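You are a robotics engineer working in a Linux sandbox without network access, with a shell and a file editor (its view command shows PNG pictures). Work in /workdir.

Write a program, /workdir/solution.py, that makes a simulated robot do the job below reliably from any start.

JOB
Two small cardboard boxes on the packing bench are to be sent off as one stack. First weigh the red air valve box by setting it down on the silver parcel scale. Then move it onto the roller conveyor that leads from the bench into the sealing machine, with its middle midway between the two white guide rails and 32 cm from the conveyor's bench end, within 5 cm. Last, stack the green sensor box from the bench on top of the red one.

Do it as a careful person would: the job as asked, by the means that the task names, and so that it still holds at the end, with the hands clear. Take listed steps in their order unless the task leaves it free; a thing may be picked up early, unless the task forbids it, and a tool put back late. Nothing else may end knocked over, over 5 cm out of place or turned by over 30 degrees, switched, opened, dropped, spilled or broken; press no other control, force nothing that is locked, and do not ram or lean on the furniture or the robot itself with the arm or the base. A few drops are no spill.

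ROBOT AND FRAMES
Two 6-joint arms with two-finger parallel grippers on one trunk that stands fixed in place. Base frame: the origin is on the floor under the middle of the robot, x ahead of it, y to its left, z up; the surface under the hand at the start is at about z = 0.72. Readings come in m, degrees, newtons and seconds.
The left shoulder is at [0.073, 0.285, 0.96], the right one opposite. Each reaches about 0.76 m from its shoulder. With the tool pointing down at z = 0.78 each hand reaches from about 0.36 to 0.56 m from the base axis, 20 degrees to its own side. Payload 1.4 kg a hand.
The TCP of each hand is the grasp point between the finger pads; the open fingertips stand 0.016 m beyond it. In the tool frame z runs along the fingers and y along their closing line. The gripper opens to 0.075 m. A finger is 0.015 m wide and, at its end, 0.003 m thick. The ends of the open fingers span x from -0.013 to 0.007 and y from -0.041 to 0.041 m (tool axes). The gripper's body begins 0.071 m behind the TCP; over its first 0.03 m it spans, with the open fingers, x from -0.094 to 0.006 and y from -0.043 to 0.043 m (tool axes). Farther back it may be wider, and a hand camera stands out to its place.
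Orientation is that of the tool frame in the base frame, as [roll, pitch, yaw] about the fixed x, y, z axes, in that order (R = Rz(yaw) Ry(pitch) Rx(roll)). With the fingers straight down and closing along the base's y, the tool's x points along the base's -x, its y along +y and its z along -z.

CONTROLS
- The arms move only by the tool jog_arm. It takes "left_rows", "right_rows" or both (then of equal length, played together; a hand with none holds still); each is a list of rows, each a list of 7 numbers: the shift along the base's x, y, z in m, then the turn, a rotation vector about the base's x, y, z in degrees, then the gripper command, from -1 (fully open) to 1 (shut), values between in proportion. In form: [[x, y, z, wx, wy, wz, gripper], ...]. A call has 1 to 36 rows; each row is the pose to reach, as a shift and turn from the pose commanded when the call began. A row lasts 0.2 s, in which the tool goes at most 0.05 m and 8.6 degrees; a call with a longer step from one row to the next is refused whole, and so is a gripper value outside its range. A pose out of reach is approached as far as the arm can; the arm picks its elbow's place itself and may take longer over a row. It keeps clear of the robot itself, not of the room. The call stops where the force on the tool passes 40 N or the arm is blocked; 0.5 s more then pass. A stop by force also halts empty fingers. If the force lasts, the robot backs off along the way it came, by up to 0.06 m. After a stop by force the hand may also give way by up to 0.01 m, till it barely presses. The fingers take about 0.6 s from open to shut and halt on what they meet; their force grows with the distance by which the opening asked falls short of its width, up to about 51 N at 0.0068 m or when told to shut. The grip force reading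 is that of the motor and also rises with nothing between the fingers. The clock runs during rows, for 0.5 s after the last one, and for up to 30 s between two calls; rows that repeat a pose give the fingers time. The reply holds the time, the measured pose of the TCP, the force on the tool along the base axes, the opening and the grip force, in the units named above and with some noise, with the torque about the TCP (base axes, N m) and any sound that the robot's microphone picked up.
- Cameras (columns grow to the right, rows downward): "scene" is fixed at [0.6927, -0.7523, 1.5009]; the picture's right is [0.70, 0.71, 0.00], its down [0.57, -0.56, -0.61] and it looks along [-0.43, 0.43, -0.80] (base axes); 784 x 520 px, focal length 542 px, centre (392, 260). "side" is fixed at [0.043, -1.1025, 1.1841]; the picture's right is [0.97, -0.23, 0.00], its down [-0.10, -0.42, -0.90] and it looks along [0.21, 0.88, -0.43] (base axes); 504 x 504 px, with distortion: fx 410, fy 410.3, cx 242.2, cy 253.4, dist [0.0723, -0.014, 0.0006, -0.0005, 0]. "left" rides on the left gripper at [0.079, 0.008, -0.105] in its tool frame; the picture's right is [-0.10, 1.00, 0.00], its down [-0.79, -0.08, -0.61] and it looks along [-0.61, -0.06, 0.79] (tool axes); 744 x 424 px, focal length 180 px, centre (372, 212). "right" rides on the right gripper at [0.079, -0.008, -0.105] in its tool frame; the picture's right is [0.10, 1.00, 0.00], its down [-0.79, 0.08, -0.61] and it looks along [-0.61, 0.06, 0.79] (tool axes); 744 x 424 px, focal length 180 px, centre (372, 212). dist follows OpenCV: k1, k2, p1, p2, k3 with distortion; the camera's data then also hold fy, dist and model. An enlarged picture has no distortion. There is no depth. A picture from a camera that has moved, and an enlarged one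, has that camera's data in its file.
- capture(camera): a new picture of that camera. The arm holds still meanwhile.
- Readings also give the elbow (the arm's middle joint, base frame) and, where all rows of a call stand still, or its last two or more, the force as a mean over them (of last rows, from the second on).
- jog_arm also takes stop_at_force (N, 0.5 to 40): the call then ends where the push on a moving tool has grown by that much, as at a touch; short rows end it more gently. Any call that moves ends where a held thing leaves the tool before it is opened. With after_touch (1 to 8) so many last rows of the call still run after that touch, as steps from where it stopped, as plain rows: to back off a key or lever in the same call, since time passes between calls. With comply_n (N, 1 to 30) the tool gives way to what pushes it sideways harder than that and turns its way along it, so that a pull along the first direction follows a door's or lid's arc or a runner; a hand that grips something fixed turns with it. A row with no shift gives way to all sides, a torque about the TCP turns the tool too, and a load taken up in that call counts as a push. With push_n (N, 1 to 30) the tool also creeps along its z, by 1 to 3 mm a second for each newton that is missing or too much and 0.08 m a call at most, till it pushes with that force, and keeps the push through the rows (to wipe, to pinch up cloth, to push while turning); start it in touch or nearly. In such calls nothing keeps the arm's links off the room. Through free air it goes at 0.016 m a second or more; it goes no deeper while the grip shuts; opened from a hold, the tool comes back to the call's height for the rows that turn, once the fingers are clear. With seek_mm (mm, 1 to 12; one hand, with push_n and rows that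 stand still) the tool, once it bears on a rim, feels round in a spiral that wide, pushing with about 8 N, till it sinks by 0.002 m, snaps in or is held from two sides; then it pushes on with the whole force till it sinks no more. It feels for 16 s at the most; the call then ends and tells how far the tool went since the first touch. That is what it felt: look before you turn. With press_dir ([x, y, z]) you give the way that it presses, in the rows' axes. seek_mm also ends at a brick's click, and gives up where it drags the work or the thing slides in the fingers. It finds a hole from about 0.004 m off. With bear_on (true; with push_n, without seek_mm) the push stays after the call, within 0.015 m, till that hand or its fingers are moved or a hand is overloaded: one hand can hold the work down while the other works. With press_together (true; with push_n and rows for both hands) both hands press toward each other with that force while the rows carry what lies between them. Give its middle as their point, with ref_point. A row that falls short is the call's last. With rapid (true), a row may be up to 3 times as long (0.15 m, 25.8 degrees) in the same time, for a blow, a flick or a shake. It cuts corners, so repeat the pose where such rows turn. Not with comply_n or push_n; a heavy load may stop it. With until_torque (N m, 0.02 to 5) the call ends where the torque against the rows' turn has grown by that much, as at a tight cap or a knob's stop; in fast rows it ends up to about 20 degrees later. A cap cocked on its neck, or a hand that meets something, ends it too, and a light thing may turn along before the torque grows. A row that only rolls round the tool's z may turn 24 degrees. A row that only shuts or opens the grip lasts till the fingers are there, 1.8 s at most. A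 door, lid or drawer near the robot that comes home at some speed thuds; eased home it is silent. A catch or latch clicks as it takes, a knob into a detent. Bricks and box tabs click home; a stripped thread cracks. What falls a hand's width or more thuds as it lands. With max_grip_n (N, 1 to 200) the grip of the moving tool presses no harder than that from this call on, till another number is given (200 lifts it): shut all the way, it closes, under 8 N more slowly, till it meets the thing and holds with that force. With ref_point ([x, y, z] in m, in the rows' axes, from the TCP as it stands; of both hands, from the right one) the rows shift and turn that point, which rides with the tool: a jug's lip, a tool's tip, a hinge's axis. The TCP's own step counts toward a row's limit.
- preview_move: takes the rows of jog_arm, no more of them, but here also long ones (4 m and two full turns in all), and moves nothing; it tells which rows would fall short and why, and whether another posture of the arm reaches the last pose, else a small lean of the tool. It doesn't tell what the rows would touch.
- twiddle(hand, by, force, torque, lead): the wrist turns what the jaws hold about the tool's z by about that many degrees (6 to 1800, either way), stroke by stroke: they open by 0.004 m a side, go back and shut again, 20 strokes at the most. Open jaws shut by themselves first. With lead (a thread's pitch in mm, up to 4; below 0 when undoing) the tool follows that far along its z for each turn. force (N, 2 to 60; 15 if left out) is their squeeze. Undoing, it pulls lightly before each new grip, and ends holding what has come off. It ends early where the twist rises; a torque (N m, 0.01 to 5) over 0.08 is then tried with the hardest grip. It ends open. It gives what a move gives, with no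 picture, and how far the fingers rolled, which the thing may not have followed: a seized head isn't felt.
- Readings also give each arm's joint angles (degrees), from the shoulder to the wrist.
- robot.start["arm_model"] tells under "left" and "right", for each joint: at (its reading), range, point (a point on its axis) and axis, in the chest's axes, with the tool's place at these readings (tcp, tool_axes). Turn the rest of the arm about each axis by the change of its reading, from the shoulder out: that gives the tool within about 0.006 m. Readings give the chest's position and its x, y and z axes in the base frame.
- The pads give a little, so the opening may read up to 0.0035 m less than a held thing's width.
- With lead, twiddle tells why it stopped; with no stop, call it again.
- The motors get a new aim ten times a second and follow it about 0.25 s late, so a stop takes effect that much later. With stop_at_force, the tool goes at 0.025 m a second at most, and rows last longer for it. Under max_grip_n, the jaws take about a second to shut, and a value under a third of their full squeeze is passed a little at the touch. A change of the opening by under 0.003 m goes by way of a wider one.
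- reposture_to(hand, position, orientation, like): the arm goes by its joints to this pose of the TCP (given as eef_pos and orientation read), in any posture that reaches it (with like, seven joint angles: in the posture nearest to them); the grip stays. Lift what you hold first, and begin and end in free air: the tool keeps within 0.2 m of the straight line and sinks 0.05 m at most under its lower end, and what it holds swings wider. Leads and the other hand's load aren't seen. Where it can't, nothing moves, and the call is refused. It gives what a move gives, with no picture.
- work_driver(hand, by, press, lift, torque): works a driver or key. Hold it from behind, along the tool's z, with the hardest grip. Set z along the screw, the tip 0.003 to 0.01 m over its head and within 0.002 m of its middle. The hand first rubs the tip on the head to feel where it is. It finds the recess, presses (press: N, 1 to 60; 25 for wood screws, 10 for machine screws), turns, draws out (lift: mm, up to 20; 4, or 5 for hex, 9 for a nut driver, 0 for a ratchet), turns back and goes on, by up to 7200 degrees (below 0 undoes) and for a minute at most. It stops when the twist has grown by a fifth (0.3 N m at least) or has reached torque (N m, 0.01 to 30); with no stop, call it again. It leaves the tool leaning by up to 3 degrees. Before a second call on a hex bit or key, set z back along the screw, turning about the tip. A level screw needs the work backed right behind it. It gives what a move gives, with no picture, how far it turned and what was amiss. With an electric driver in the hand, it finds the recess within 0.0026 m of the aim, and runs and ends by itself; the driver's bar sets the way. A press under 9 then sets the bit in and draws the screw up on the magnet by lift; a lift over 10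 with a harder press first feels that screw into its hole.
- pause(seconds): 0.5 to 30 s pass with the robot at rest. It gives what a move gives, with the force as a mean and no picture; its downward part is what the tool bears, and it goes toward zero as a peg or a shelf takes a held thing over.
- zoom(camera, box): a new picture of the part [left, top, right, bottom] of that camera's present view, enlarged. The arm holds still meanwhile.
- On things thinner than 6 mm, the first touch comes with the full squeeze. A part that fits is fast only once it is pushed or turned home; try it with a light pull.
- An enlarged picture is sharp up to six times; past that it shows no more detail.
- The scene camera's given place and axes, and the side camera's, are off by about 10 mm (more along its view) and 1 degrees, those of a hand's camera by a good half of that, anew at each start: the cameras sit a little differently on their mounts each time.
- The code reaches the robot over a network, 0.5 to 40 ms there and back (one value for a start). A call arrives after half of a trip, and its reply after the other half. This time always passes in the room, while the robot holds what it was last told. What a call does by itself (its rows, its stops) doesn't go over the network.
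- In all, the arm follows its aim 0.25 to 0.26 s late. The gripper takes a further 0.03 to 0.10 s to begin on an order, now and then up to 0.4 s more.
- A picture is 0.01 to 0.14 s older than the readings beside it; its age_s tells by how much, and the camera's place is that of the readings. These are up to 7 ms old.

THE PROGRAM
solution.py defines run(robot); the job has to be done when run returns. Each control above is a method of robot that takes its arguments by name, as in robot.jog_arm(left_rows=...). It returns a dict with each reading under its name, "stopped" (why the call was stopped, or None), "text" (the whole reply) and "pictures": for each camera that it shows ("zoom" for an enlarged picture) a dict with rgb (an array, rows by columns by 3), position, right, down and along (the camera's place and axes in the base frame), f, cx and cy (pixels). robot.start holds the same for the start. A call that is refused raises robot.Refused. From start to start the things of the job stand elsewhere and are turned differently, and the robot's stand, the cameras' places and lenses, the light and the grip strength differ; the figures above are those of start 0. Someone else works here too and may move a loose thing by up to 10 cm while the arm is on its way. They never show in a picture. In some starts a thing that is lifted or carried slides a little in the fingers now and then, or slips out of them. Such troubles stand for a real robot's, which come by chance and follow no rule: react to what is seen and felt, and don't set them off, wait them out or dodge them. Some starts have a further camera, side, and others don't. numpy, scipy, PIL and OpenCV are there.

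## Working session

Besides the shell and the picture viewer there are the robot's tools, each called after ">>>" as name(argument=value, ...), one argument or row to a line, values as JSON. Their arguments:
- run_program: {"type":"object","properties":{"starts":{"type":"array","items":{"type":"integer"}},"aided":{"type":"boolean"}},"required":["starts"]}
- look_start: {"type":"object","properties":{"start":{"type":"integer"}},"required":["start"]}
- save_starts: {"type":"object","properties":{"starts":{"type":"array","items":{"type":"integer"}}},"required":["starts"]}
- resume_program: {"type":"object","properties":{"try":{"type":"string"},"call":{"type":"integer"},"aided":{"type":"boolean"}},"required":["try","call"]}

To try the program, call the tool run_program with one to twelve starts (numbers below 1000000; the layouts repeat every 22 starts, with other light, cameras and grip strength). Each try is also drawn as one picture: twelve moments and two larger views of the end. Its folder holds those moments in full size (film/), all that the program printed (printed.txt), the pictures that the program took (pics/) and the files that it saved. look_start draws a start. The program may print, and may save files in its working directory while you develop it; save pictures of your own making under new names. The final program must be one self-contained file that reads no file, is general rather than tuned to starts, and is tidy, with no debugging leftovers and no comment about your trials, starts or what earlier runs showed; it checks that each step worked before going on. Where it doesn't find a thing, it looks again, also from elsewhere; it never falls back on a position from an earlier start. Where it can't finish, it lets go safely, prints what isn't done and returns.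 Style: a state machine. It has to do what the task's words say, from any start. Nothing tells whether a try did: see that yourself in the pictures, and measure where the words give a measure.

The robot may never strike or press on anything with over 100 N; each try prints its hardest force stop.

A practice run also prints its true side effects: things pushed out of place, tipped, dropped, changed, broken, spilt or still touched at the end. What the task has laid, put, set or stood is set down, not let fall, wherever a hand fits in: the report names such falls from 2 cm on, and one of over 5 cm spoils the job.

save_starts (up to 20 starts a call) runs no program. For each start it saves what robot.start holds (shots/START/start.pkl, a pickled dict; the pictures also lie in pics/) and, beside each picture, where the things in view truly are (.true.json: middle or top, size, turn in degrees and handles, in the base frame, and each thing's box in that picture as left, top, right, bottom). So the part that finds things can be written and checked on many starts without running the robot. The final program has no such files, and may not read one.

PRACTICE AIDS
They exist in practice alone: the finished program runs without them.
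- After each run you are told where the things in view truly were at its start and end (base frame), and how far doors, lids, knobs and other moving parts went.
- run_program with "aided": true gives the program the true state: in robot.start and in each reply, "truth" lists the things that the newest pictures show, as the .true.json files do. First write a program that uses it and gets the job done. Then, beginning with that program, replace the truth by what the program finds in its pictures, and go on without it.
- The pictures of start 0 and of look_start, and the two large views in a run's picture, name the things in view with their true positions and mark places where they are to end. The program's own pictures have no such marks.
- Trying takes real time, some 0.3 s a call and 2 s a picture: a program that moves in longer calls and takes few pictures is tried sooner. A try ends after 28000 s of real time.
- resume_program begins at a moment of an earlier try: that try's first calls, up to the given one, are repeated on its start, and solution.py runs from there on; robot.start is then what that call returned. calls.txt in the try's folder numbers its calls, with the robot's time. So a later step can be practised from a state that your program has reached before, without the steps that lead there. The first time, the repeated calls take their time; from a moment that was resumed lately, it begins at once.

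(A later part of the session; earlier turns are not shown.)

>>> run_program(
  starts=[1144,1145,1146,1147,1148,1149,1150,1151,1152,1153,1154],
)

```text
start 1144: the program ran to its end; ended at 182 s after 145 calls; force stops 0; side effects: none; picture: runs/049_start1144/film.png
truly, at the start (base frame, m): parts pack middle [0.392, -0.288, 0.747], turned 16.0 degrees; parcel scale pan top [0.462, -0.533, 0.74], turned 90.0 degrees; infeed conveyor top [0.025, -0.537, 0.72], turned 90.0 degrees; parts pack middle [0.614, -0.358, 0.742], turned -100.0 degrees; measuring jug middle [0.45, 0.18, 0.794], turned 70.0 degrees; first infeed roller middle [0.308, -0.568, 0.698], turned to 0.0 degrees (shut 0.0, open 360.0); second infeed roller middle [0.247, -0.568, 0.698], turned to 0.0 degrees (shut 0.0, open 360.0); parcel scale middle [0.48, -0.533, 0.731], turned 90.0 degrees; third infeed roller middle [0.185, -0.568, 0.698], turned to 0.0 degrees (shut 0.0, open 360.0); parcel scale tare button middle [0.566, -0.478, 0.741], slid to -0.0 (shut 0.0, open 0.002); fourth infeed roller middle [0.124, -0.568, 0.698], turned to 0.0 degrees (shut 0.0, open 360.0); fifth infeed roller middle [0.062, -0.568, 0.698], turned to 0.0 degrees (shut 0.0, open 360.0)
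truly, at the end (base frame, m): parts pack middle [0.029, -0.547, 0.745], turned 0.0 degrees; parcel scale pan top [0.462, -0.533, 0.74], turned 90.0 degrees; infeed conveyor top [0.025, -0.537, 0.72], turned 90.0 degrees; parts pack middle [0.026, -0.55, 0.79], turned 180.0 degrees; pen pot middle [0.43, 0.59, 0.771], turned 90.0 degrees; measuring jug middle [0.45, 0.18, 0.794], turned 70.0 degrees; spray bottle trigger middle [0.596, 0.557, 0.947], turned to -0.0 degrees (shut 0.0, open 20.0); first infeed roller middle [0.308, -0.568, 0.698], turned to 0.0 degrees (shut 0.0, open 360.0); second infeed roller middle [0.247, -0.568, 0.698], turned to 0.0 degrees (shut 0.0, open 360.0); parcel scale middle [0.48, -0.533, 0.731], turned 90.0 degrees; third infeed roller middle [0.185, -0.568, 0.698], turned to 0.0 degrees (shut 0.0, open 360.0); parcel scale tare button middle [0.566, -0.478, 0.741], slid to -0.0 (shut 0.0, open 0.002); fourth infeed roller middle [0.124, -0.568, 0.698], turned to 0.0 degrees (shut 0.0, open 360.0); spray bottle middle [0.63, 0.57, 0.857], turned 20.0 degrees
truly, parts that move: first infeed roller turns from 0 (shut) to 360 (open) degrees: 0 at the start, 0 to 0 on the way, 0 at the end; second infeed roller turns from 0 (shut) to 360 (open) degrees: 0 at the start, 0 to 0 on the way, 0 at the end; third infeed roller turns from 0 (shut) to 360 (open) degrees: 0 at the start, 0 to 0 on the way, 0 at the end; parcel scale tare button slides from 0 (shut) to 2 (open) mm: -0 at the start, -0 to -0 on the way, -0 at the end; fourth infeed roller turns from 0 (shut) to 360 (open) degrees: 0 at the start, 0 to 0 on the way, 0 at the end; fifth infeed roller turns from 0 (shut) to 360 (open) degrees: 0 at the start, 0 to 0 on the way, 0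 at the end; spray bottle trigger turns from 0 (shut) to 20 (open) degrees: -0 at the start, -0 to -0 on the way, -0 at the end; sixth infeed roller turns from 0 (shut) to 360 (open) degrees: 0 at the start, 0 to 0 on the way, 0 at the end
The red box is weighed.
grasp: the fingers missed the green box
Done: the red box is weighed and lies on the conveyor, with the green box on top.

start 1145: the program ran to its end; ended at 119 s after 96 calls; force stops 0; side effects: none; picture: runs/049_start1145/film.png
truly, at the start (base frame, m): parts pack middle [0.452, -0.229, 0.747], turned -171.0 degrees; parcel scale pan top [0.425, -0.55, 0.74], turned 90.0 degrees; infeed conveyor top [0.025, -0.586, 0.72], turned 90.0 degrees; parts pack middle [0.592, -0.365, 0.742], turned 110.0 degrees; measuring jug middle [0.45, 0.13, 0.794], turned 70.0 degrees; parcel scale middle [0.443, -0.55, 0.731], turned 90.0 degrees; parcel scale tare button middle [0.529, -0.495, 0.741], slid to -0.0 (shut 0.0, open 0.002); second infeed roller middle [0.247, -0.618, 0.698], turned to 0.0 degrees (shut 0.0, open 360.0); first infeed roller middle [0.308, -0.618, 0.698], turned to 0.0 degrees (shut 0.0, open 360.0); third infeed roller middle [0.185, -0.618, 0.698], turned to 0.0 degrees (shut 0.0, open 360.0); fourth infeed roller middle [0.124, -0.618, 0.698], turned to 0.0 degrees (shut 0.0, open 360.0); fifth infeed roller middle [0.062, -0.618, 0.698], turned to 0.0 degrees (shut 0.0, open 360.0)
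truly, at the end (base frame, m): parts pack middle [0.032, -0.587, 0.745], turned 180.0 degrees; parcel scale pan top [0.425, -0.55, 0.74], turned 90.0 degrees; infeed conveyor top [0.025, -0.586, 0.72], turned 90.0 degrees; parts pack middle [0.034, -0.59, 0.79], turned 1.0 degrees; pen pot middle [0.43, 0.54, 0.771], turned 90.0 degrees; spray bottle trigger middle [0.595, 0.508, 0.947], turned to -0.0 degrees (shut 0.0, open 20.0); parcel scale middle [0.443, -0.55, 0.731], turned 90.0 degrees; parcel scale tare button middle [0.529, -0.495, 0.741], slid to -0.0 (shut 0.0, open 0.002); measuring jug middle [0.45, 0.13, 0.794], turned 70.0 degrees; first infeed roller middle [0.308, -0.618, 0.698], turned to 0.0 degrees (shut 0.0, open 360.0); second infeed roller middle [0.247, -0.618, 0.698], turned to 0.0 degrees (shut 0.0, open 360.0); spray bottle middle [0.63, 0.52, 0.857], turned 20.0 degrees; third infeed roller middle [0.185, -0.618, 0.698], turned to 0.0 degrees (shut 0.0, open 360.0)
truly, parts that move: parcel scale tare button slides from 0 (shut) to 2 (open) mm: -0 at the start, -0 to -0 on the way, -0 at the end; second infeed roller turns from 0 (shut) to 360 (open) degrees: 0 at the start, 0 to 0 on the way, 0 at the end; first infeed roller turns from 0 (shut) to 360 (open) degrees: 0 at the start, 0 to 0 on the way, 0 at the end; third infeed roller turns from 0 (shut) to 360 (open) degrees: 0 at the start, 0 to 0 on the way, 0 at the end; fourth infeed roller turns from 0 (shut) to 360 (open) degrees: 0 at the start, 0 to 0 on the way, 0 at the end; fifth infeed roller turns from 0 (shut) to 360 (open) degrees: 0 at the start, 0 to 0 on the way, 0 at the end; spray bottle trigger turns from 0 (shut) to 20 (open) degrees: -0 at the start, -0 to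 -0 on the way, -0 at the end; sixth infeed roller turns from 0 (shut) to 360 (open) degrees: 0 at the start, 0 to 0 on the way, 0 at the end
The red box is weighed.
Done: the red box is weighed and lies on the conveyor, with the green box on top.

start 1146: the program ran to its end; ended at 170 s after 140 calls; force stops 0; side effects: none; picture: runs/049_start1146/film.png
truly, at the start (base frame, m): parts pack middle [0.564, -0.245, 0.747], turned 109.0 degrees; parcel scale pan top [0.549, -0.5, 0.74], turned 90.0 degrees; infeed conveyor top [0.075, -0.537, 0.72], turned 90.0 degrees; parts pack middle [0.726, -0.233, 0.742], turned 56.0 degrees; measuring jug middle [0.5, 0.18, 0.794], turned 70.0 degrees; third infeed roller middle [0.235, -0.568, 0.698], turned to 0.0 degrees (shut 0.0, open 360.0); second infeed roller middle [0.297, -0.568, 0.698], turned to 0.0 degrees (shut 0.0, open 360.0); fourth infeed roller middle [0.174, -0.568, 0.698], turned to 0.0 degrees (shut 0.0, open 360.0); first infeed roller middle [0.358, -0.568, 0.698], turned to 0.0 degrees (shut 0.0, open 360.0); fifth infeed roller middle [0.112, -0.568, 0.698], turned to 0.0 degrees (shut 0.0, open 360.0); sixth infeed roller middle [0.051, -0.568, 0.698], turned to 0.0 degrees (shut 0.0, open 360.0); parcel scale middle [0.567, -0.5, 0.731], turned 90.0 degrees
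truly, at the end (base frame, m): parts pack middle [0.082, -0.537, 0.745], turned -1.0 degrees; parcel scale pan top [0.549, -0.5, 0.74], turned 90.0 degrees; infeed conveyor top [0.075, -0.537, 0.72], turned 90.0 degrees; parts pack middle [0.081, -0.538, 0.79], turned -1.0 degrees; pen pot middle [0.48, 0.59, 0.771], turned 90.0 degrees; measuring jug middle [0.5, 0.18, 0.794], turned 70.0 degrees; second infeed roller middle [0.297, -0.568, 0.698], turned to 0.0 degrees (shut 0.0, open 360.0); third infeed roller middle [0.235, -0.568, 0.698], turned to 0.0 degrees (shut 0.0, open 360.0); first infeed roller middle [0.358, -0.568, 0.698], turned to 0.0 degrees (shut 0.0, open 360.0); fourth infeed roller middle [0.174, -0.568, 0.698], turned to 0.0 degrees (shut 0.0, open 360.0); spray bottle trigger middle [0.646, 0.557, 0.947], turned to -0.0 degrees (shut 0.0, open 20.0); fifth infeed roller middle [0.112, -0.568, 0.698], turned to -0.0 degrees (shut 0.0, open 360.0); parcel scale middle [0.567, -0.5, 0.731], turned 90.0 degrees
truly, parts that move: third infeed roller turns from 0 (shut) to 360 (open) degrees: 0 at the start, 0 to 0 on the way, 0 at the end; second infeed roller turns from 0 (shut) to 360 (open) degrees: 0 at the start, 0 to 0 on the way, 0 at the end; fourth infeed roller turns from 0 (shut) to 360 (open) degrees: 0 at the start, 0 to 0 on the way, 0 at the end; first infeed roller turns from 0 (shut) to 360 (open) degrees: 0 at the start, 0 to 0 on the way, 0 at the end; fifth infeed roller turns from 0 (shut) to 360 (open) degrees: 0 at the start, 0 to 0 on the way, -0 at the end; sixth infeed roller turns from 0 (shut) to 360 (open) degrees: 0 at the start, 0 to 0 on the way, 0 at the end; spray bottle trigger turns from 0 (shut) to 20 (open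) degrees: -0 at the start, -0 to -0 on the way, -0 at the end; seventh infeed roller turns from 0 (shut) to 360 (open) degrees: 0 at the start, 0 to 0 on the way, 0 at the end
The red box is weighed.
Done: the red box is weighed and lies on the conveyor, with the green box on top.

start 1147: the program ran to its end; ended at 163 s after 141 calls; force stops 0; side effects: none; picture: runs/049_start1147/film.png
truly, at the start (base frame, m): parts pack middle [0.444, 0.148, 0.747], turned -39.0 degrees; parcel scale pan top [0.599, 0.054, 0.74], turned 135.0 degrees; infeed conveyor top [0.362, -0.326, 0.72], turned 135.0 degrees; parts pack middle [0.535, 0.346, 0.742], turned -147.0 degrees; fourth infeed roller middle [0.454, -0.279, 0.698], turned to 0.0 degrees (shut 0.0, open 360.0); third infeed roller middle [0.497, -0.235, 0.698], turned to 0.0 degrees (shut 0.0, open 360.0); fifth infeed roller middle [0.41, -0.322, 0.698], turned to 0.0 degrees (shut 0.0, open 360.0); second infeed roller middle [0.541, -0.192, 0.698], turned to 0.0 degrees (shut 0.0, open 360.0); parcel scale middle [0.612, 0.067, 0.731], turned 135.0 degrees; sixth infeed roller middle [0.367, -0.366, 0.698], turned to 0.0 degrees (shut 0.0, open 360.0); parcel scale tare button middle [0.634, 0.167, 0.741], slid to -0.0 (shut 0.0, open 0.002); measuring jug middle [0.192, 0.521, 0.794], turned 148.0 degrees; first infeed roller middle [0.584, -0.148, 0.698], turned to 0.0 degrees (shut 0.0, open 360.0); seventh infeed roller middle [0.323, -0.409, 0.698], turned to 0.0 degrees (shut 0.0, open 360.0)
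truly, at the end (base frame, m): parts pack middle [0.371, -0.323, 0.745], turned 43.0 degrees; parcel scale pan top [0.599, 0.054, 0.74], turned 135.0 degrees; infeed conveyor top [0.362, -0.326, 0.72], turned 135.0 degrees; parts pack middle [0.375, -0.325, 0.79], turned -138.0 degrees; measuring jug middle [0.192, 0.521, 0.794], turned 148.0 degrees; sixth infeed roller middle [0.367, -0.366, 0.698], turned to -0.0 degrees (shut 0.0, open 360.0); seventh infeed roller middle [0.323, -0.409, 0.698], turned to 0.0 degrees (shut 0.0, open 360.0); fifth infeed roller middle [0.41, -0.322, 0.698], turned to -0.0 degrees (shut 0.0, open 360.0); eighth infeed roller middle [0.28, -0.453, 0.698], turned to 0.0 degrees (shut 0.0, open 360.0); fourth infeed roller middle [0.454, -0.279, 0.698], turned to 0.0 degrees (shut 0.0, open 360.0); ninth infeed roller middle [0.236, -0.496, 0.698], turned to 0.0 degrees (shut 0.0, open 360.0); third infeed roller middle [0.497, -0.235, 0.698], turned to 0.0 degrees (shut 0.0, open 360.0); plain side flap of box a-twelve middle [0.626, 0.52, 1.025], turned to -5.0 degrees (shut 90.0, open -10.0); tenth infeed roller middle [0.193, -0.54, 0.698], turned to 0.0 degrees (shut 0.0, open 360.0); second infeed roller middle [0.541, -0.192, 0.698], turned to 0.0 degrees (shut 0.0, open 360.0); eleventh infeed roller middle [0.15, -0.583, 0.698], turned to 0.0 degrees (shut 0.0, open 360.0)
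truly, parts that move: fourth infeed roller turns from 0 (shut) to 360 (open) degrees: 0 at the start, 0 to 0 on the way, 0 at the end; third infeed roller turns from 0 (shut) to 360 (open) degrees: 0 at the start, 0 to 0 on the way, 0 at the end; fifth infeed roller turns from 0 (shut) to 360 (open) degrees: 0 at the start, 0 to 0 on the way, -0 at the end; second infeed roller turns from 0 (shut) to 360 (open) degrees: 0 at the start, 0 to 0 on the way, 0 at the end; sixth infeed roller turns from 0 (shut) to 360 (open) degrees: 0 at the start, 0 to 0 on the way, -0 at the end; parcel scale tare button slides from 0 (shut) to 2 (open) mm: -0 at the start, -0 to -0 on the way, -0 at the end; first infeed roller turns from 0 (shut) to 360 (open) degrees: 0 at the start, 0 to 0 on the way, 0 at the end; seventh infeed roller turns from 0 (shut) to 360 (open) degrees: 0 at the start, 0 to 0 on the way, 0 at the end
The red box is weighed.
Done: the red box is weighed and lies on the conveyor, with the green box on top.

start 1148: the program ran to its end; ended at 141 s after 118 calls; force stops 0; side effects: none; picture: runs/049_start1148/film.png
truly, at the start (base frame, m): parts pack middle [0.417, -0.289, 0.747], turned 93.0 degrees; parcel scale pan top [0.423, -0.5, 0.74], turned 90.0 degrees; infeed conveyor top [0.025, -0.536, 0.72], turned 90.0 degrees; parts pack middle [0.548, -0.278, 0.742], turned 168.0 degrees; measuring jug middle [0.45, 0.18, 0.794], turned 70.0 degrees; parcel scale middle [0.441, -0.5, 0.731], turned 90.0 degrees; first infeed roller middle [0.308, -0.568, 0.698], turned to 0.0 degrees (shut 0.0, open 360.0); second infeed roller middle [0.247, -0.568, 0.698], turned to 0.0 degrees (shut 0.0, open 360.0); parcel scale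 tare button middle [0.527, -0.445, 0.741], slid to -0.0 (shut 0.0, open 0.002); third infeed roller middle [0.185, -0.568, 0.698], turned to 0.0 degrees (shut 0.0, open 360.0); fourth infeed roller middle [0.124, -0.568, 0.698], turned to 0.0 degrees (shut 0.0, open 360.0); fifth infeed roller middle [0.062, -0.568, 0.698], turned to 0.0 degrees (shut 0.0, open 360.0)
truly, at the end (base frame, m): parts pack middle [0.032, -0.544, 0.745], turned -2.0 degrees; parcel scale pan top [0.423, -0.5, 0.74], turned 90.0 degrees; infeed conveyor top [0.025, -0.536, 0.72], turned 90.0 degrees; parts pack middle [0.033, -0.549, 0.79], turned -3.0 degrees; pen pot middle [0.43, 0.59, 0.771], turned 90.0 degrees; measuring jug middle [0.45, 0.18, 0.794], turned 70.0 degrees; parcel scale middle [0.441, -0.5, 0.731], turned 90.0 degrees; spray bottle trigger middle [0.595, 0.558, 0.947], turned to -0.0 degrees (shut 0.0, open 20.0); parcel scale tare button middle [0.527, -0.445, 0.741], slid to -0.0 (shut 0.0, open 0.002); first infeed roller middle [0.308, -0.568, 0.698], turned to 0.0 degrees (shut 0.0, open 360.0); second infeed roller middle [0.247, -0.568, 0.698], turned to 0.0 degrees (shut 0.0, open 360.0); third infeed roller middle [0.185, -0.568, 0.698], turned to 0.0 degrees (shut 0.0, open 360.0); fourth infeed roller middle [0.124, -0.568, 0.698], turned to 0.0 degrees (shut 0.0, open 360.0); spray bottle middle [0.63, 0.57, 0.857], turned 20.0 degrees
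truly, parts that move: first infeed roller turns from 0 (shut) to 360 (open) degrees: 0 at the start, 0 to 0 on the way, 0 at the end; second infeed roller turns from 0 (shut) to 360 (open) degrees: 0 at the start, 0 to 0 on the way, 0 at the end; parcel scale tare button slides from 0 (shut) to 2 (open) mm: -0 at the start, -0 to -0 on the way, -0 at the end; third infeed roller turns from 0 (shut) to 360 (open) degrees: 0 at the start, 0 to 0 on the way, 0 at the end; fourth infeed roller turns from 0 (shut) to 360 (open) degrees: 0 at the start, 0 to 0 on the way, 0 at the end; fifth infeed roller turns from 0 (shut) to 360 (open) degrees: 0 at the start, 0 to 0 on the way, -0 at the end; spray bottle trigger turns from 0 (shut) to 20 (open) degrees: -0 at the start, -0 to -0 on the way, -0 at the end; sixth infeed roller turns from 0 (shut) to 360 (open) degrees: 0 at the start, 0 to 0 on the way, -0 at the end
The red box is weighed.
regrip: stopped in row 1 (right hand): the held thing left the tool; the commanded pose is now the measured one
The green box has left the hand.
Done: the red box is weighed and lies on the conveyor, with the green box on top.

start 1149: the program ran to its end; ended at 153 s after 119 calls; force stops 0; side effects: none; picture: runs/049_start1149/film.png
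truly, at the start (base frame, m): parts pack middle [0.383, 0.222, 0.747], turned -16.0 degrees; parcel scale pan top [0.569, 0.312, 0.74], turned 180.0 degrees; infeed conveyor top [0.536, -0.125, 0.72], turned 180.0 degrees; parts pack middle [0.314, 0.389, 0.742], turned -97.0 degrees; parcel scale tare button middle [0.514, 0.416, 0.741], slid to -0.0 (shut 0.0, open 0.002); fourth infeed roller middle [0.568, -0.027, 0.698], turned to 0.0 degrees (shut 0.0, open 360.0); third infeed roller middle [0.568, 0.035, 0.698], turned to 0.0 degrees (shut 0.0, open 360.0); fifth infeed roller middle [0.568, -0.088, 0.698], turned to 0.0 degrees (shut 0.0, open 360.0); second infeed roller middle [0.568, 0.096, 0.698], turned to 0.0 degrees (shut 0.0, open 360.0); plain side flap of box a-twelve middle [0.125, 0.66, 1.025], turned to -5.0 degrees (shut 90.0, open -10.0); parcel scale middle [0.569, 0.33, 0.731], turned 180.0 degrees; sixth infeed roller middle [0.568, -0.15, 0.698], turned to 0.0 degrees (shut 0.0, open 360.0); first infeed roller middle [0.568, 0.158, 0.698], turned to 0.0 degrees (shut 0.0, open 360.0); seventh infeed roller middle [0.568, -0.211, 0.698], turned to 0.0 degrees (shut 0.0, open 360.0); sealed parcel middle [0.53, 0.6, 0.772], turned -177.0 degrees
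truly, at the end (base frame, m): parts pack middle [0.54, -0.121, 0.745], turned 111.0 degrees; parcel scale pan top [0.569, 0.312, 0.74], turned 180.0 degrees; infeed conveyor top [0.536, -0.125, 0.72], turned 180.0 degrees; parts pack middle [0.532, -0.116, 0.79], turned 112.0 degrees; plain side flap of box a-twelve middle [0.125, 0.66, 1.025], turned to -5.0 degrees (shut 90.0, open -10.0); flap kicker middle [0.527, -0.512, 1.141], turned to -0.0 degrees (shut 0.0, open 92.0); parcel scale tare button middle [0.514, 0.416, 0.741], slid to -0.0 (shut 0.0, open 0.002); sealed parcel middle [0.53, 0.6, 0.772], turned -177.0 degrees; near end flap of the unmarked box middle [0.536, -0.607, 0.949], turned to 86.7 degrees (shut 90.0, open -10.0); eighth infeed roller middle [0.568, -0.272, 0.698], turned to 0.0 degrees (shut 0.0, open 360.0); ninth infeed roller middle [0.568, -0.334, 0.698], turned to 0.0 degrees (shut 0.0, open 360.0); seventh infeed roller middle [0.568, -0.211, 0.698], turned to 0.0 degrees (shut 0.0, open 360.0); parcel scale middle [0.569, 0.33, 0.731], turned 180.0 degrees; far end flap of box a-twelve middle [0.363, 0.823, 1.023], turned to -3.0 degrees (shut 90.0, open -10.0); tenth infeed roller middle [0.568, -0.395, 0.698], turned to 0.0 degrees (shut 0.0, open 360.0); sixth infeed roller middle [0.568, -0.15, 0.698], turned to 0.0 degrees (shut 0.0, open 360.0)
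truly, parts that move: parcel scale tare button slides from 0 (shut) to 2 (open) mm: -0 at the start, -0 to -0 on the way, -0 at the end; fourth infeed roller turns from 0 (shut) to 360 (open) degrees: 0 at the start, 0 to 0 on the way, 0 at the end; third infeed roller turns from 0 (shut) to 360 (open) degrees: 0 at the start, 0 to 0 on the way, 0 at the end; fifth infeed roller turns from 0 (shut) to 360 (open) degrees: 0 at the start, 0 to 0 on the way, -0 at the end; second infeed roller turns from 0 (shut) to 360 (open) degrees: 0 at the start, 0 to 0 on the way, 0 at the end; plain side flap of box a-twelve turns from 90 (shut) to -10 (open) degrees: -5 at the start, -5 to -5 on the way, -5 at the end; sixth infeed roller turns from 0 (shut) to 360 (open) degrees: 0 at the start, 0 to 0 on the way, 0 at the end; first infeed roller turns from 0 (shut) to 360 (open) degrees: 0 at the start, 0 to 0 on the way, 0 at the end
The red box is weighed.
approach: the arm fell short
Done: the red box is weighed and lies on the conveyor, with the green box on top.

start 1150: the program ran to its end; ended at 125 s after 96 calls; force stops 0; side effects: none; picture: runs/049_start1150/film.png
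truly, at the start (base frame, m): parts pack middle [0.52, -0.29, 0.747], turned -12.0 degrees; parcel scale pan top [0.512, -0.44, 0.74], turned 90.0 degrees; infeed conveyor top [0.075, -0.536, 0.72], turned 90.0 degrees; parts pack middle [0.589, -0.091, 0.742], turned 73.0 degrees; second infeed roller middle [0.297, -0.568, 0.698], turned to 0.0 degrees (shut 0.0, open 360.0); third infeed roller middle [0.235, -0.568, 0.698], turned to 0.0 degrees (shut 0.0, open 360.0); measuring jug middle [0.5, 0.18, 0.794], turned 70.0 degrees; first infeed roller middle [0.358, -0.568, 0.698], turned to 0.0 degrees (shut 0.0, open 360.0); fourth infeed roller middle [0.174, -0.568, 0.698], turned to 0.0 degrees (shut 0.0, open 360.0); parcel scale middle [0.53, -0.44, 0.731], turned 90.0 degrees; fifth infeed roller middle [0.112, -0.568, 0.698], turned to 0.0 degrees (shut 0.0, open 360.0); sixth infeed roller middle [0.051, -0.568, 0.698], turned to 0.0 degrees (shut 0.0, open 360.0); parcel scale tare button middle [0.616, -0.385, 0.741], slid to -0.0 (shut 0.0, open 0.002); seventh infeed roller middle [-0.011, -0.568, 0.698], turned to 0.0 degrees (shut 0.0, open 360.0)
truly, at the end (base frame, m): parts pack middle [0.097, -0.538, 0.745], turned -179.0 degrees; parcel scale pan top [0.512, -0.44, 0.74], turned 90.0 degrees; infeed conveyor top [0.075, -0.536, 0.72], turned 90.0 degrees; parts pack middle [0.096, -0.538, 0.79], turned -1.0 degrees; pen pot middle [0.48, 0.59, 0.771], turned 90.0 degrees; measuring jug middle [0.5, 0.18, 0.794], turned 70.0 degrees; parcel scale middle [0.53, -0.44, 0.731], turned 90.0 degrees; second infeed roller middle [0.297, -0.568, 0.698], turned to 0.0 degrees (shut 0.0, open 360.0); third infeed roller middle [0.235, -0.568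, 0.698], turned to 0.0 degrees (shut 0.0, open 360.0); first infeed roller middle [0.358, -0.568, 0.698], turned to 0.0 degrees (shut 0.0, open 360.0); fourth infeed roller middle [0.174, -0.568, 0.698], turned to 0.0 degrees (shut 0.0, open 360.0); spray bottle trigger middle [0.645, 0.558, 0.947], turned to -0.0 degrees (shut 0.0, open 20.0); fifth infeed roller middle [0.112, -0.568, 0.698], turned to -0.1 degrees (shut 0.0, open 360.0); parcel scale tare button middle [0.616, -0.385, 0.741], slid to -0.0 (shut 0.0, open 0.002)
truly, parts that move: second infeed roller turns from 0 (shut) to 360 (open) degrees: 0 at the start, 0 to 0 on the way, 0 at the end; third infeed roller turns from 0 (shut) to 360 (open) degrees: 0 at the start, 0 to 0 on the way, 0 at the end; first infeed roller turns from 0 (shut) to 360 (open) degrees: 0 at the start, 0 to 0 on the way, 0 at the end; fourth infeed roller turns from 0 (shut) to 360 (open) degrees: 0 at the start, 0 to 0 on the way, 0 at the end; fifth infeed roller turns from 0 (shut) to 360 (open) degrees: 0 at the start, -0.1 to 0 on the way, -0.1 at the end; sixth infeed roller turns from 0 (shut) to 360 (open) degrees: 0 at the start, 0 to 0 on the way, -0 at the end; parcel scale tare button slides from 0 (shut) to 2 (open) mm: -0 at the start, -0 to -0 on the way, -0 at the end; seventh infeed roller turns from 0 (shut) to 360 (open) degrees: 0 at the start, 0 to 0 on the way, 0 at the end
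The red box is weighed.
Done: the red box is weighed and lies on the conveyor, with the green box on top.

start 1151: the program ran to its end; ended at 128 s after 105 calls; force stops 0; side effects: none; picture: runs/049_start1151/film.png
truly, at the start (base frame, m): parts pack middle [0.483, -0.136, 0.747], turned -9.0 degrees; parcel scale pan top [0.462, -0.451, 0.74], turned 90.0 degrees; infeed conveyor top [0.025, -0.536, 0.72], turned 90.0 degrees; parts pack middle [0.437, -0.256, 0.742], turned 17.0 degrees; measuring jug middle [0.45, 0.18, 0.794], turned 70.0 degrees; pen pot middle [0.43, 0.59, 0.771], turned 90.0 degrees; spray bottle trigger middle [0.595, 0.558, 0.947], turned to -0.0 degrees (shut 0.0, open 20.0); second infeed roller middle [0.247, -0.568, 0.698], turned to 0.0 degrees (shut 0.0, open 360.0); third infeed roller middle [0.185, -0.568, 0.698], turned to 0.0 degrees (shut 0.0, open 360.0); first infeed roller middle [0.308, -0.568, 0.698], turned to 0.0 degrees (shut 0.0, open 360.0); parcel scale middle [0.48, -0.451, 0.731], turned 90.0 degrees; fourth infeed roller middle [0.124, -0.568, 0.698], turned to 0.0 degrees (shut 0.0, open 360.0); dispatch card middle [0.635, 0.35, 0.723], turned 86.0 degrees; fifth infeed roller middle [0.062, -0.568, 0.698], turned to 0.0 degrees (shut 0.0, open 360.0); parcel scale tare button middle [0.566, -0.396, 0.741], slid to -0.0 (shut 0.0, open 0.002); spray bottle middle [0.63, 0.57, 0.857], turned 20.0 degrees
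truly, at the end (base frame, m): parts pack middle [0.03, -0.535, 0.745], turned 179.0 degrees; parcel scale pan top [0.462, -0.451, 0.74], turned 90.0 degrees; infeed conveyor top [0.025, -0.536, 0.72], turned 90.0 degrees; parts pack middle [0.021, -0.532, 0.79], turned -1.0 degrees; pen pot middle [0.43, 0.59, 0.771], turned 90.0 degrees; parcel scale middle [0.48, -0.451, 0.731], turned 90.0 degrees; measuring jug middle [0.45, 0.18, 0.794], turned 70.0 degrees; spray bottle trigger middle [0.595, 0.558, 0.947], turned to -0.0 degrees (shut 0.0, open 20.0); parcel scale tare button middle [0.566, -0.396, 0.741], slid to -0.0 (shut 0.0, open 0.002); second infeed roller middle [0.247, -0.568, 0.698], turned to 0.0 degrees (shut 0.0, open 360.0); first infeed roller middle [0.308, -0.568, 0.698], turned to 0.0 degrees (shut 0.0, open 360.0); third infeed roller middle [0.185, -0.568, 0.698], turned to 0.0 degrees (shut 0.0, open 360.0); fourth infeed roller middle [0.124, -0.568, 0.698], turned to 0.0 degrees (shut 0.0, open 360.0); spray bottle middle [0.63, 0.57, 0.857], turned 20.0 degrees
truly, parts that move: spray bottle trigger turns from 0 (shut) to 20 (open) degrees: -0 at the start, -0 to -0 on the way, -0 at the end; second infeed roller turns from 0 (shut) to 360 (open) degrees: 0 at the start, 0 to 0 on the way, 0 at the end; third infeed roller turns from 0 (shut) to 360 (open) degrees: 0 at the start, 0 to 0 on the way, 0 at the end; first infeed roller turns from 0 (shut) to 360 (open) degrees: 0 at the start, 0 to 0 on the way, 0 at the end; fourth infeed roller turns from 0 (shut) to 360 (open) degrees: 0 at the start, 0 to 0 on the way, 0 at the end; fifth infeed roller turns from 0 (shut) to 360 (open) degrees: 0 at the start, 0 to 0 on the way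, 0 at the end; parcel scale tare button slides from 0 (shut) to 2 (open) mm: -0 at the start, -0 to -0 on the way, -0 at the end; sixth infeed roller turns from 0 (shut) to 360 (open) degrees: 0 at the start, 0 to 0 on the way, -0 at the end
The red box is weighed.
Done: the red box is weighed and lies on the conveyor, with the green box on top.

start 1152: the program ran to its end; ended at 124 s after 112 calls; force stops 0; side effects: none; picture: runs/049_start1152/film.png
truly, at the start (base frame, m): parts pack middle [0.442, -0.379, 0.747], turned 24.0 degrees; parcel scale pan top [0.512, -0.538, 0.74], turned 90.0 degrees; infeed conveyor top [0.075, -0.536, 0.72], turned 90.0 degrees; parts pack middle [0.597, -0.248, 0.742], turned 16.0 degrees; measuring jug middle [0.5, 0.18, 0.794], turned 70.0 degrees; third infeed roller middle [0.235, -0.568, 0.698], turned to 0.0 degrees (shut 0.0, open 360.0); second infeed roller middle [0.297, -0.568, 0.698], turned to 0.0 degrees (shut 0.0, open 360.0); fourth infeed roller middle [0.174, -0.568, 0.698], turned to 0.0 degrees (shut 0.0, open 360.0); first infeed roller middle [0.358, -0.568, 0.698], turned to 0.0 degrees (shut 0.0, open 360.0); fifth infeed roller middle [0.112, -0.568, 0.698], turned to 0.0 degrees (shut 0.0, open 360.0); parcel scale middle [0.53, -0.538, 0.731], turned 90.0 degrees; sixth infeed roller middle [0.051, -0.568, 0.698], turned to 0.0 degrees (shut 0.0, open 360.0); parcel scale tare button middle [0.616, -0.483, 0.741], slid to -0.0 (shut 0.0, open 0.002); seventh infeed roller middle [-0.011, -0.568, 0.698], turned to 0.0 degrees (shut 0.0, open 360.0)
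truly, at the end (base frame, m): parts pack middle [0.083, -0.534, 0.745], turned 0.0 degrees; parcel scale pan top [0.512, -0.538, 0.74], turned 90.0 degrees; infeed conveyor top [0.075, -0.536, 0.72], turned 90.0 degrees; parts pack middle [0.081, -0.537, 0.79], turned 0.0 degrees; pen pot middle [0.48, 0.59, 0.771], turned 90.0 degrees; measuring jug middle [0.5, 0.18, 0.794], turned 70.0 degrees; second infeed roller middle [0.297, -0.568, 0.698], turned to 0.0 degrees (shut 0.0, open 360.0); third infeed roller middle [0.235, -0.568, 0.698], turned to 0.0 degrees (shut 0.0, open 360.0); first infeed roller middle [0.358, -0.568, 0.698], turned to 0.0 degrees (shut 0.0, open 360.0); fourth infeed roller middle [0.174, -0.568, 0.698], turned to 0.0 degrees (shut 0.0, open 360.0); spray bottle trigger middle [0.645, 0.558, 0.947], turned to -0.0 degrees (shut 0.0, open 20.0); fifth infeed roller middle [0.112, -0.568, 0.698], turned to -0.0 degrees (shut 0.0, open 360.0); parcel scale middle [0.53, -0.538, 0.731], turned 90.0 degrees
truly, parts that move: third infeed roller turns from 0 (shut) to 360 (open) degrees: 0 at the start, 0 to 0 on the way, 0 at the end; second infeed roller turns from 0 (shut) to 360 (open) degrees: 0 at the start, 0 to 0 on the way, 0 at the end; fourth infeed roller turns from 0 (shut) to 360 (open) degrees: 0 at the start, 0 to 0 on the way, 0 at the end; first infeed roller turns from 0 (shut) to 360 (open) degrees: 0 at the start, 0 to 0 on the way, 0 at the end; fifth infeed roller turns from 0 (shut) to 360 (open) degrees: 0 at the start, 0 to 0 on the way, -0 at the end; sixth infeed roller turns from 0 (shut) to 360 (open) degrees: 0 at the start, 0 to 0 on the way, 0 at the end; parcel scale tare button slides from 0 (shut) to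 2 (open) mm: -0 at the start, -0 to -0 on the way, -0 at the end; seventh infeed roller turns from 0 (shut) to 360 (open) degrees: 0 at the start, 0 to 0 on the way, 0 at the end
The red box is weighed.
Done: the red box is weighed and lies on the conveyor, with the green box on top.

start 1153: the program ran to its end; ended at 153 s after 124 calls; force stops 0; side effects: none; picture: runs/049_start1153/film.png
truly, at the start (base frame, m): parts pack middle [0.517, -0.263, 0.747], turned 75.0 degrees; parcel scale pan top [0.562, -0.444, 0.74], turned 90.0 degrees; infeed conveyor top [0.125, -0.536, 0.72], turned 90.0 degrees; parts pack middle [0.683, -0.16, 0.742], turned -100.0 degrees; third infeed roller middle [0.285, -0.568, 0.698], turned to 0.0 degrees (shut 0.0, open 360.0); second infeed roller middle [0.347, -0.568, 0.698], turned to 0.0 degrees (shut 0.0, open 360.0); fourth infeed roller middle [0.224, -0.568, 0.698], turned to 0.0 degrees (shut 0.0, open 360.0); first infeed roller middle [0.408, -0.568, 0.698], turned to 0.0 degrees (shut 0.0, open 360.0); fifth infeed roller middle [0.162, -0.568, 0.698], turned to 0.0 degrees (shut 0.0, open 360.0); measuring jug middle [0.55, 0.18, 0.794], turned 70.0 degrees; sixth infeed roller middle [0.101, -0.568, 0.698], turned to 0.0 degrees (shut 0.0, open 360.0); parcel scale middle [0.58, -0.444, 0.731], turned 90.0 degrees; seventh infeed roller middle [0.039, -0.568, 0.698], turned to 0.0 degrees (shut 0.0, open 360.0)
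truly, at the end (base frame, m): parts pack middle [0.13, -0.536, 0.745], turned 0.0 degrees; parcel scale pan top [0.562, -0.444, 0.74], turned 90.0 degrees; infeed conveyor top [0.125, -0.536, 0.72], turned 90.0 degrees; parts pack middle [0.13, -0.536, 0.79], turned 179.0 degrees; third infeed roller middle [0.285, -0.568, 0.698], turned to 0.0 degrees (shut 0.0, open 360.0); fourth infeed roller middle [0.224, -0.568, 0.698], turned to 0.0 degrees (shut 0.0, open 360.0); pen pot middle [0.53, 0.59, 0.771], turned 90.0 degrees; second infeed roller middle [0.347, -0.568, 0.698], turned to 0.0 degrees (shut 0.0, open 360.0); fifth infeed roller middle [0.162, -0.568, 0.698], turned to -0.0 degrees (shut 0.0, open 360.0); first infeed roller middle [0.408, -0.568, 0.698], turned to 0.0 degrees (shut 0.0, open 360.0); parcel scale middle [0.58, -0.444, 0.731], turned 90.0 degrees; measuring jug middle [0.55, 0.18, 0.794], turned 70.0 degrees; sixth infeed roller middle [0.101, -0.568, 0.698], turned to -0.0 degrees (shut 0.0, open 360.0)
truly, parts that move: third infeed roller turns from 0 (shut) to 360 (open) degrees: 0 at the start, 0 to 0 on the way, 0 at the end; second infeed roller turns from 0 (shut) to 360 (open) degrees: 0 at the start, 0 to 0 on the way, 0 at the end; fourth infeed roller turns from 0 (shut) to 360 (open) degrees: 0 at the start, 0 to 0 on the way, 0 at the end; first infeed roller turns from 0 (shut) to 360 (open) degrees: 0 at the start, 0 to 0 on the way, 0 at the end; fifth infeed roller turns from 0 (shut) to 360 (open) degrees: 0 at the start, 0 to 0 on the way, -0 at the end; sixth infeed roller turns from 0 (shut) to 360 (open) degrees: 0 at the start, 0 to 0 on the way, -0 at the end; seventh infeed roller turns from 0 (shut) to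 360 (open) degrees: 0 at the start, 0 to 0 on the way, 0 at the end; eighth infeed roller turns from 0 (shut) to 360 (open) degrees: 0 at the start, 0 to 0 on the way, 0 at the end
The red box is weighed.
Done: the red box is weighed and lies on the conveyor, with the green box on top.

start 1154: the program ran to its end; ended at 116 s after 105 calls; force stops 0; side effects: none; picture: runs/049_start1154/film.png
truly, at the start (base frame, m): parts pack middle [0.478, -0.267, 0.747], turned -65.0 degrees; parcel scale pan top [0.562, -0.457, 0.74], turned 90.0 degrees; infeed conveyor top [0.125, -0.536, 0.72], turned 90.0 degrees; parts pack middle [0.661, -0.25, 0.742], turned -166.0 degrees; third infeed roller middle [0.285, -0.568, 0.698], turned to 0.0 degrees (shut 0.0, open 360.0); second infeed roller middle [0.347, -0.568, 0.698], turned to 0.0 degrees (shut 0.0, open 360.0); fourth infeed roller middle [0.224, -0.568, 0.698], turned to 0.0 degrees (shut 0.0, open 360.0); measuring jug middle [0.55, 0.18, 0.794], turned 70.0 degrees; first infeed roller middle [0.408, -0.568, 0.698], turned to 0.0 degrees (shut 0.0, open 360.0); fifth infeed roller middle [0.162, -0.568, 0.698], turned to 0.0 degrees (shut 0.0, open 360.0); sixth infeed roller middle [0.101, -0.568, 0.698], turned to 0.0 degrees (shut 0.0, open 360.0); parcel scale middle [0.58, -0.457, 0.731], turned 90.0 degrees; seventh infeed roller middle [0.039, -0.568, 0.698], turned to 0.0 degrees (shut 0.0, open 360.0)
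truly, at the end (base frame, m): parts pack middle [0.133, -0.535, 0.745], turned 0.0 degrees; parcel scale pan top [0.562, -0.457, 0.74], turned 90.0 degrees; infeed conveyor top [0.125, -0.536, 0.72], turned 90.0 degrees; parts pack middle [0.131, -0.535, 0.79], turned 180.0 degrees; third infeed roller middle [0.285, -0.568, 0.698], turned to 0.0 degrees (shut 0.0, open 360.0); fourth infeed roller middle [0.224, -0.568, 0.698], turned to 0.0 degrees (shut 0.0, open 360.0); second infeed roller middle [0.347, -0.568, 0.698], turned to 0.0 degrees (shut 0.0, open 360.0); pen pot middle [0.53, 0.59, 0.771], turned 90.0 degrees; fifth infeed roller middle [0.162, -0.568, 0.698], turned to -0.1 degrees (shut 0.0, open 360.0); first infeed roller middle [0.408, -0.568, 0.698], turned to 0.0 degrees (shut 0.0, open 360.0); measuring jug middle [0.55, 0.18, 0.794], turned 70.0 degrees; parcel scale middle [0.58, -0.457, 0.731], turned 90.0 degrees; sixth infeed roller middle [0.101, -0.568, 0.698], turned to 0.0 degrees (shut 0.0, open 360.0)
truly, parts that move: third infeed roller turns from 0 (shut) to 360 (open) degrees: 0 at the start, 0 to 0 on the way, 0 at the end; second infeed roller turns from 0 (shut) to 360 (open) degrees: 0 at the start, 0 to 0 on the way, 0 at the end; fourth infeed roller turns from 0 (shut) to 360 (open) degrees: 0 at the start, 0 to 0 on the way, 0 at the end; first infeed roller turns from 0 (shut) to 360 (open) degrees: 0 at the start, 0 to 0 on the way, 0 at the end; fifth infeed roller turns from 0 (shut) to 360 (open) degrees: 0 at the start, -0.1 to 0 on the way, -0.1 at the end; sixth infeed roller turns from 0 (shut) to 360 (open) degrees: 0 at the start, 0 to 0 on the way, 0 at the end; seventh infeed roller turns from 0 (shut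) to 360 (open) degrees: 0 at the start, 0 to 0 on the way, 0 at the end; eighth infeed roller turns from 0 (shut) to 360 (open) degrees: 0 at the start, 0 to 0 on the way, 0 at the end
The red box is weighed.
Done: the red box is weighed and lies on the conveyor, with the green box on top.
```

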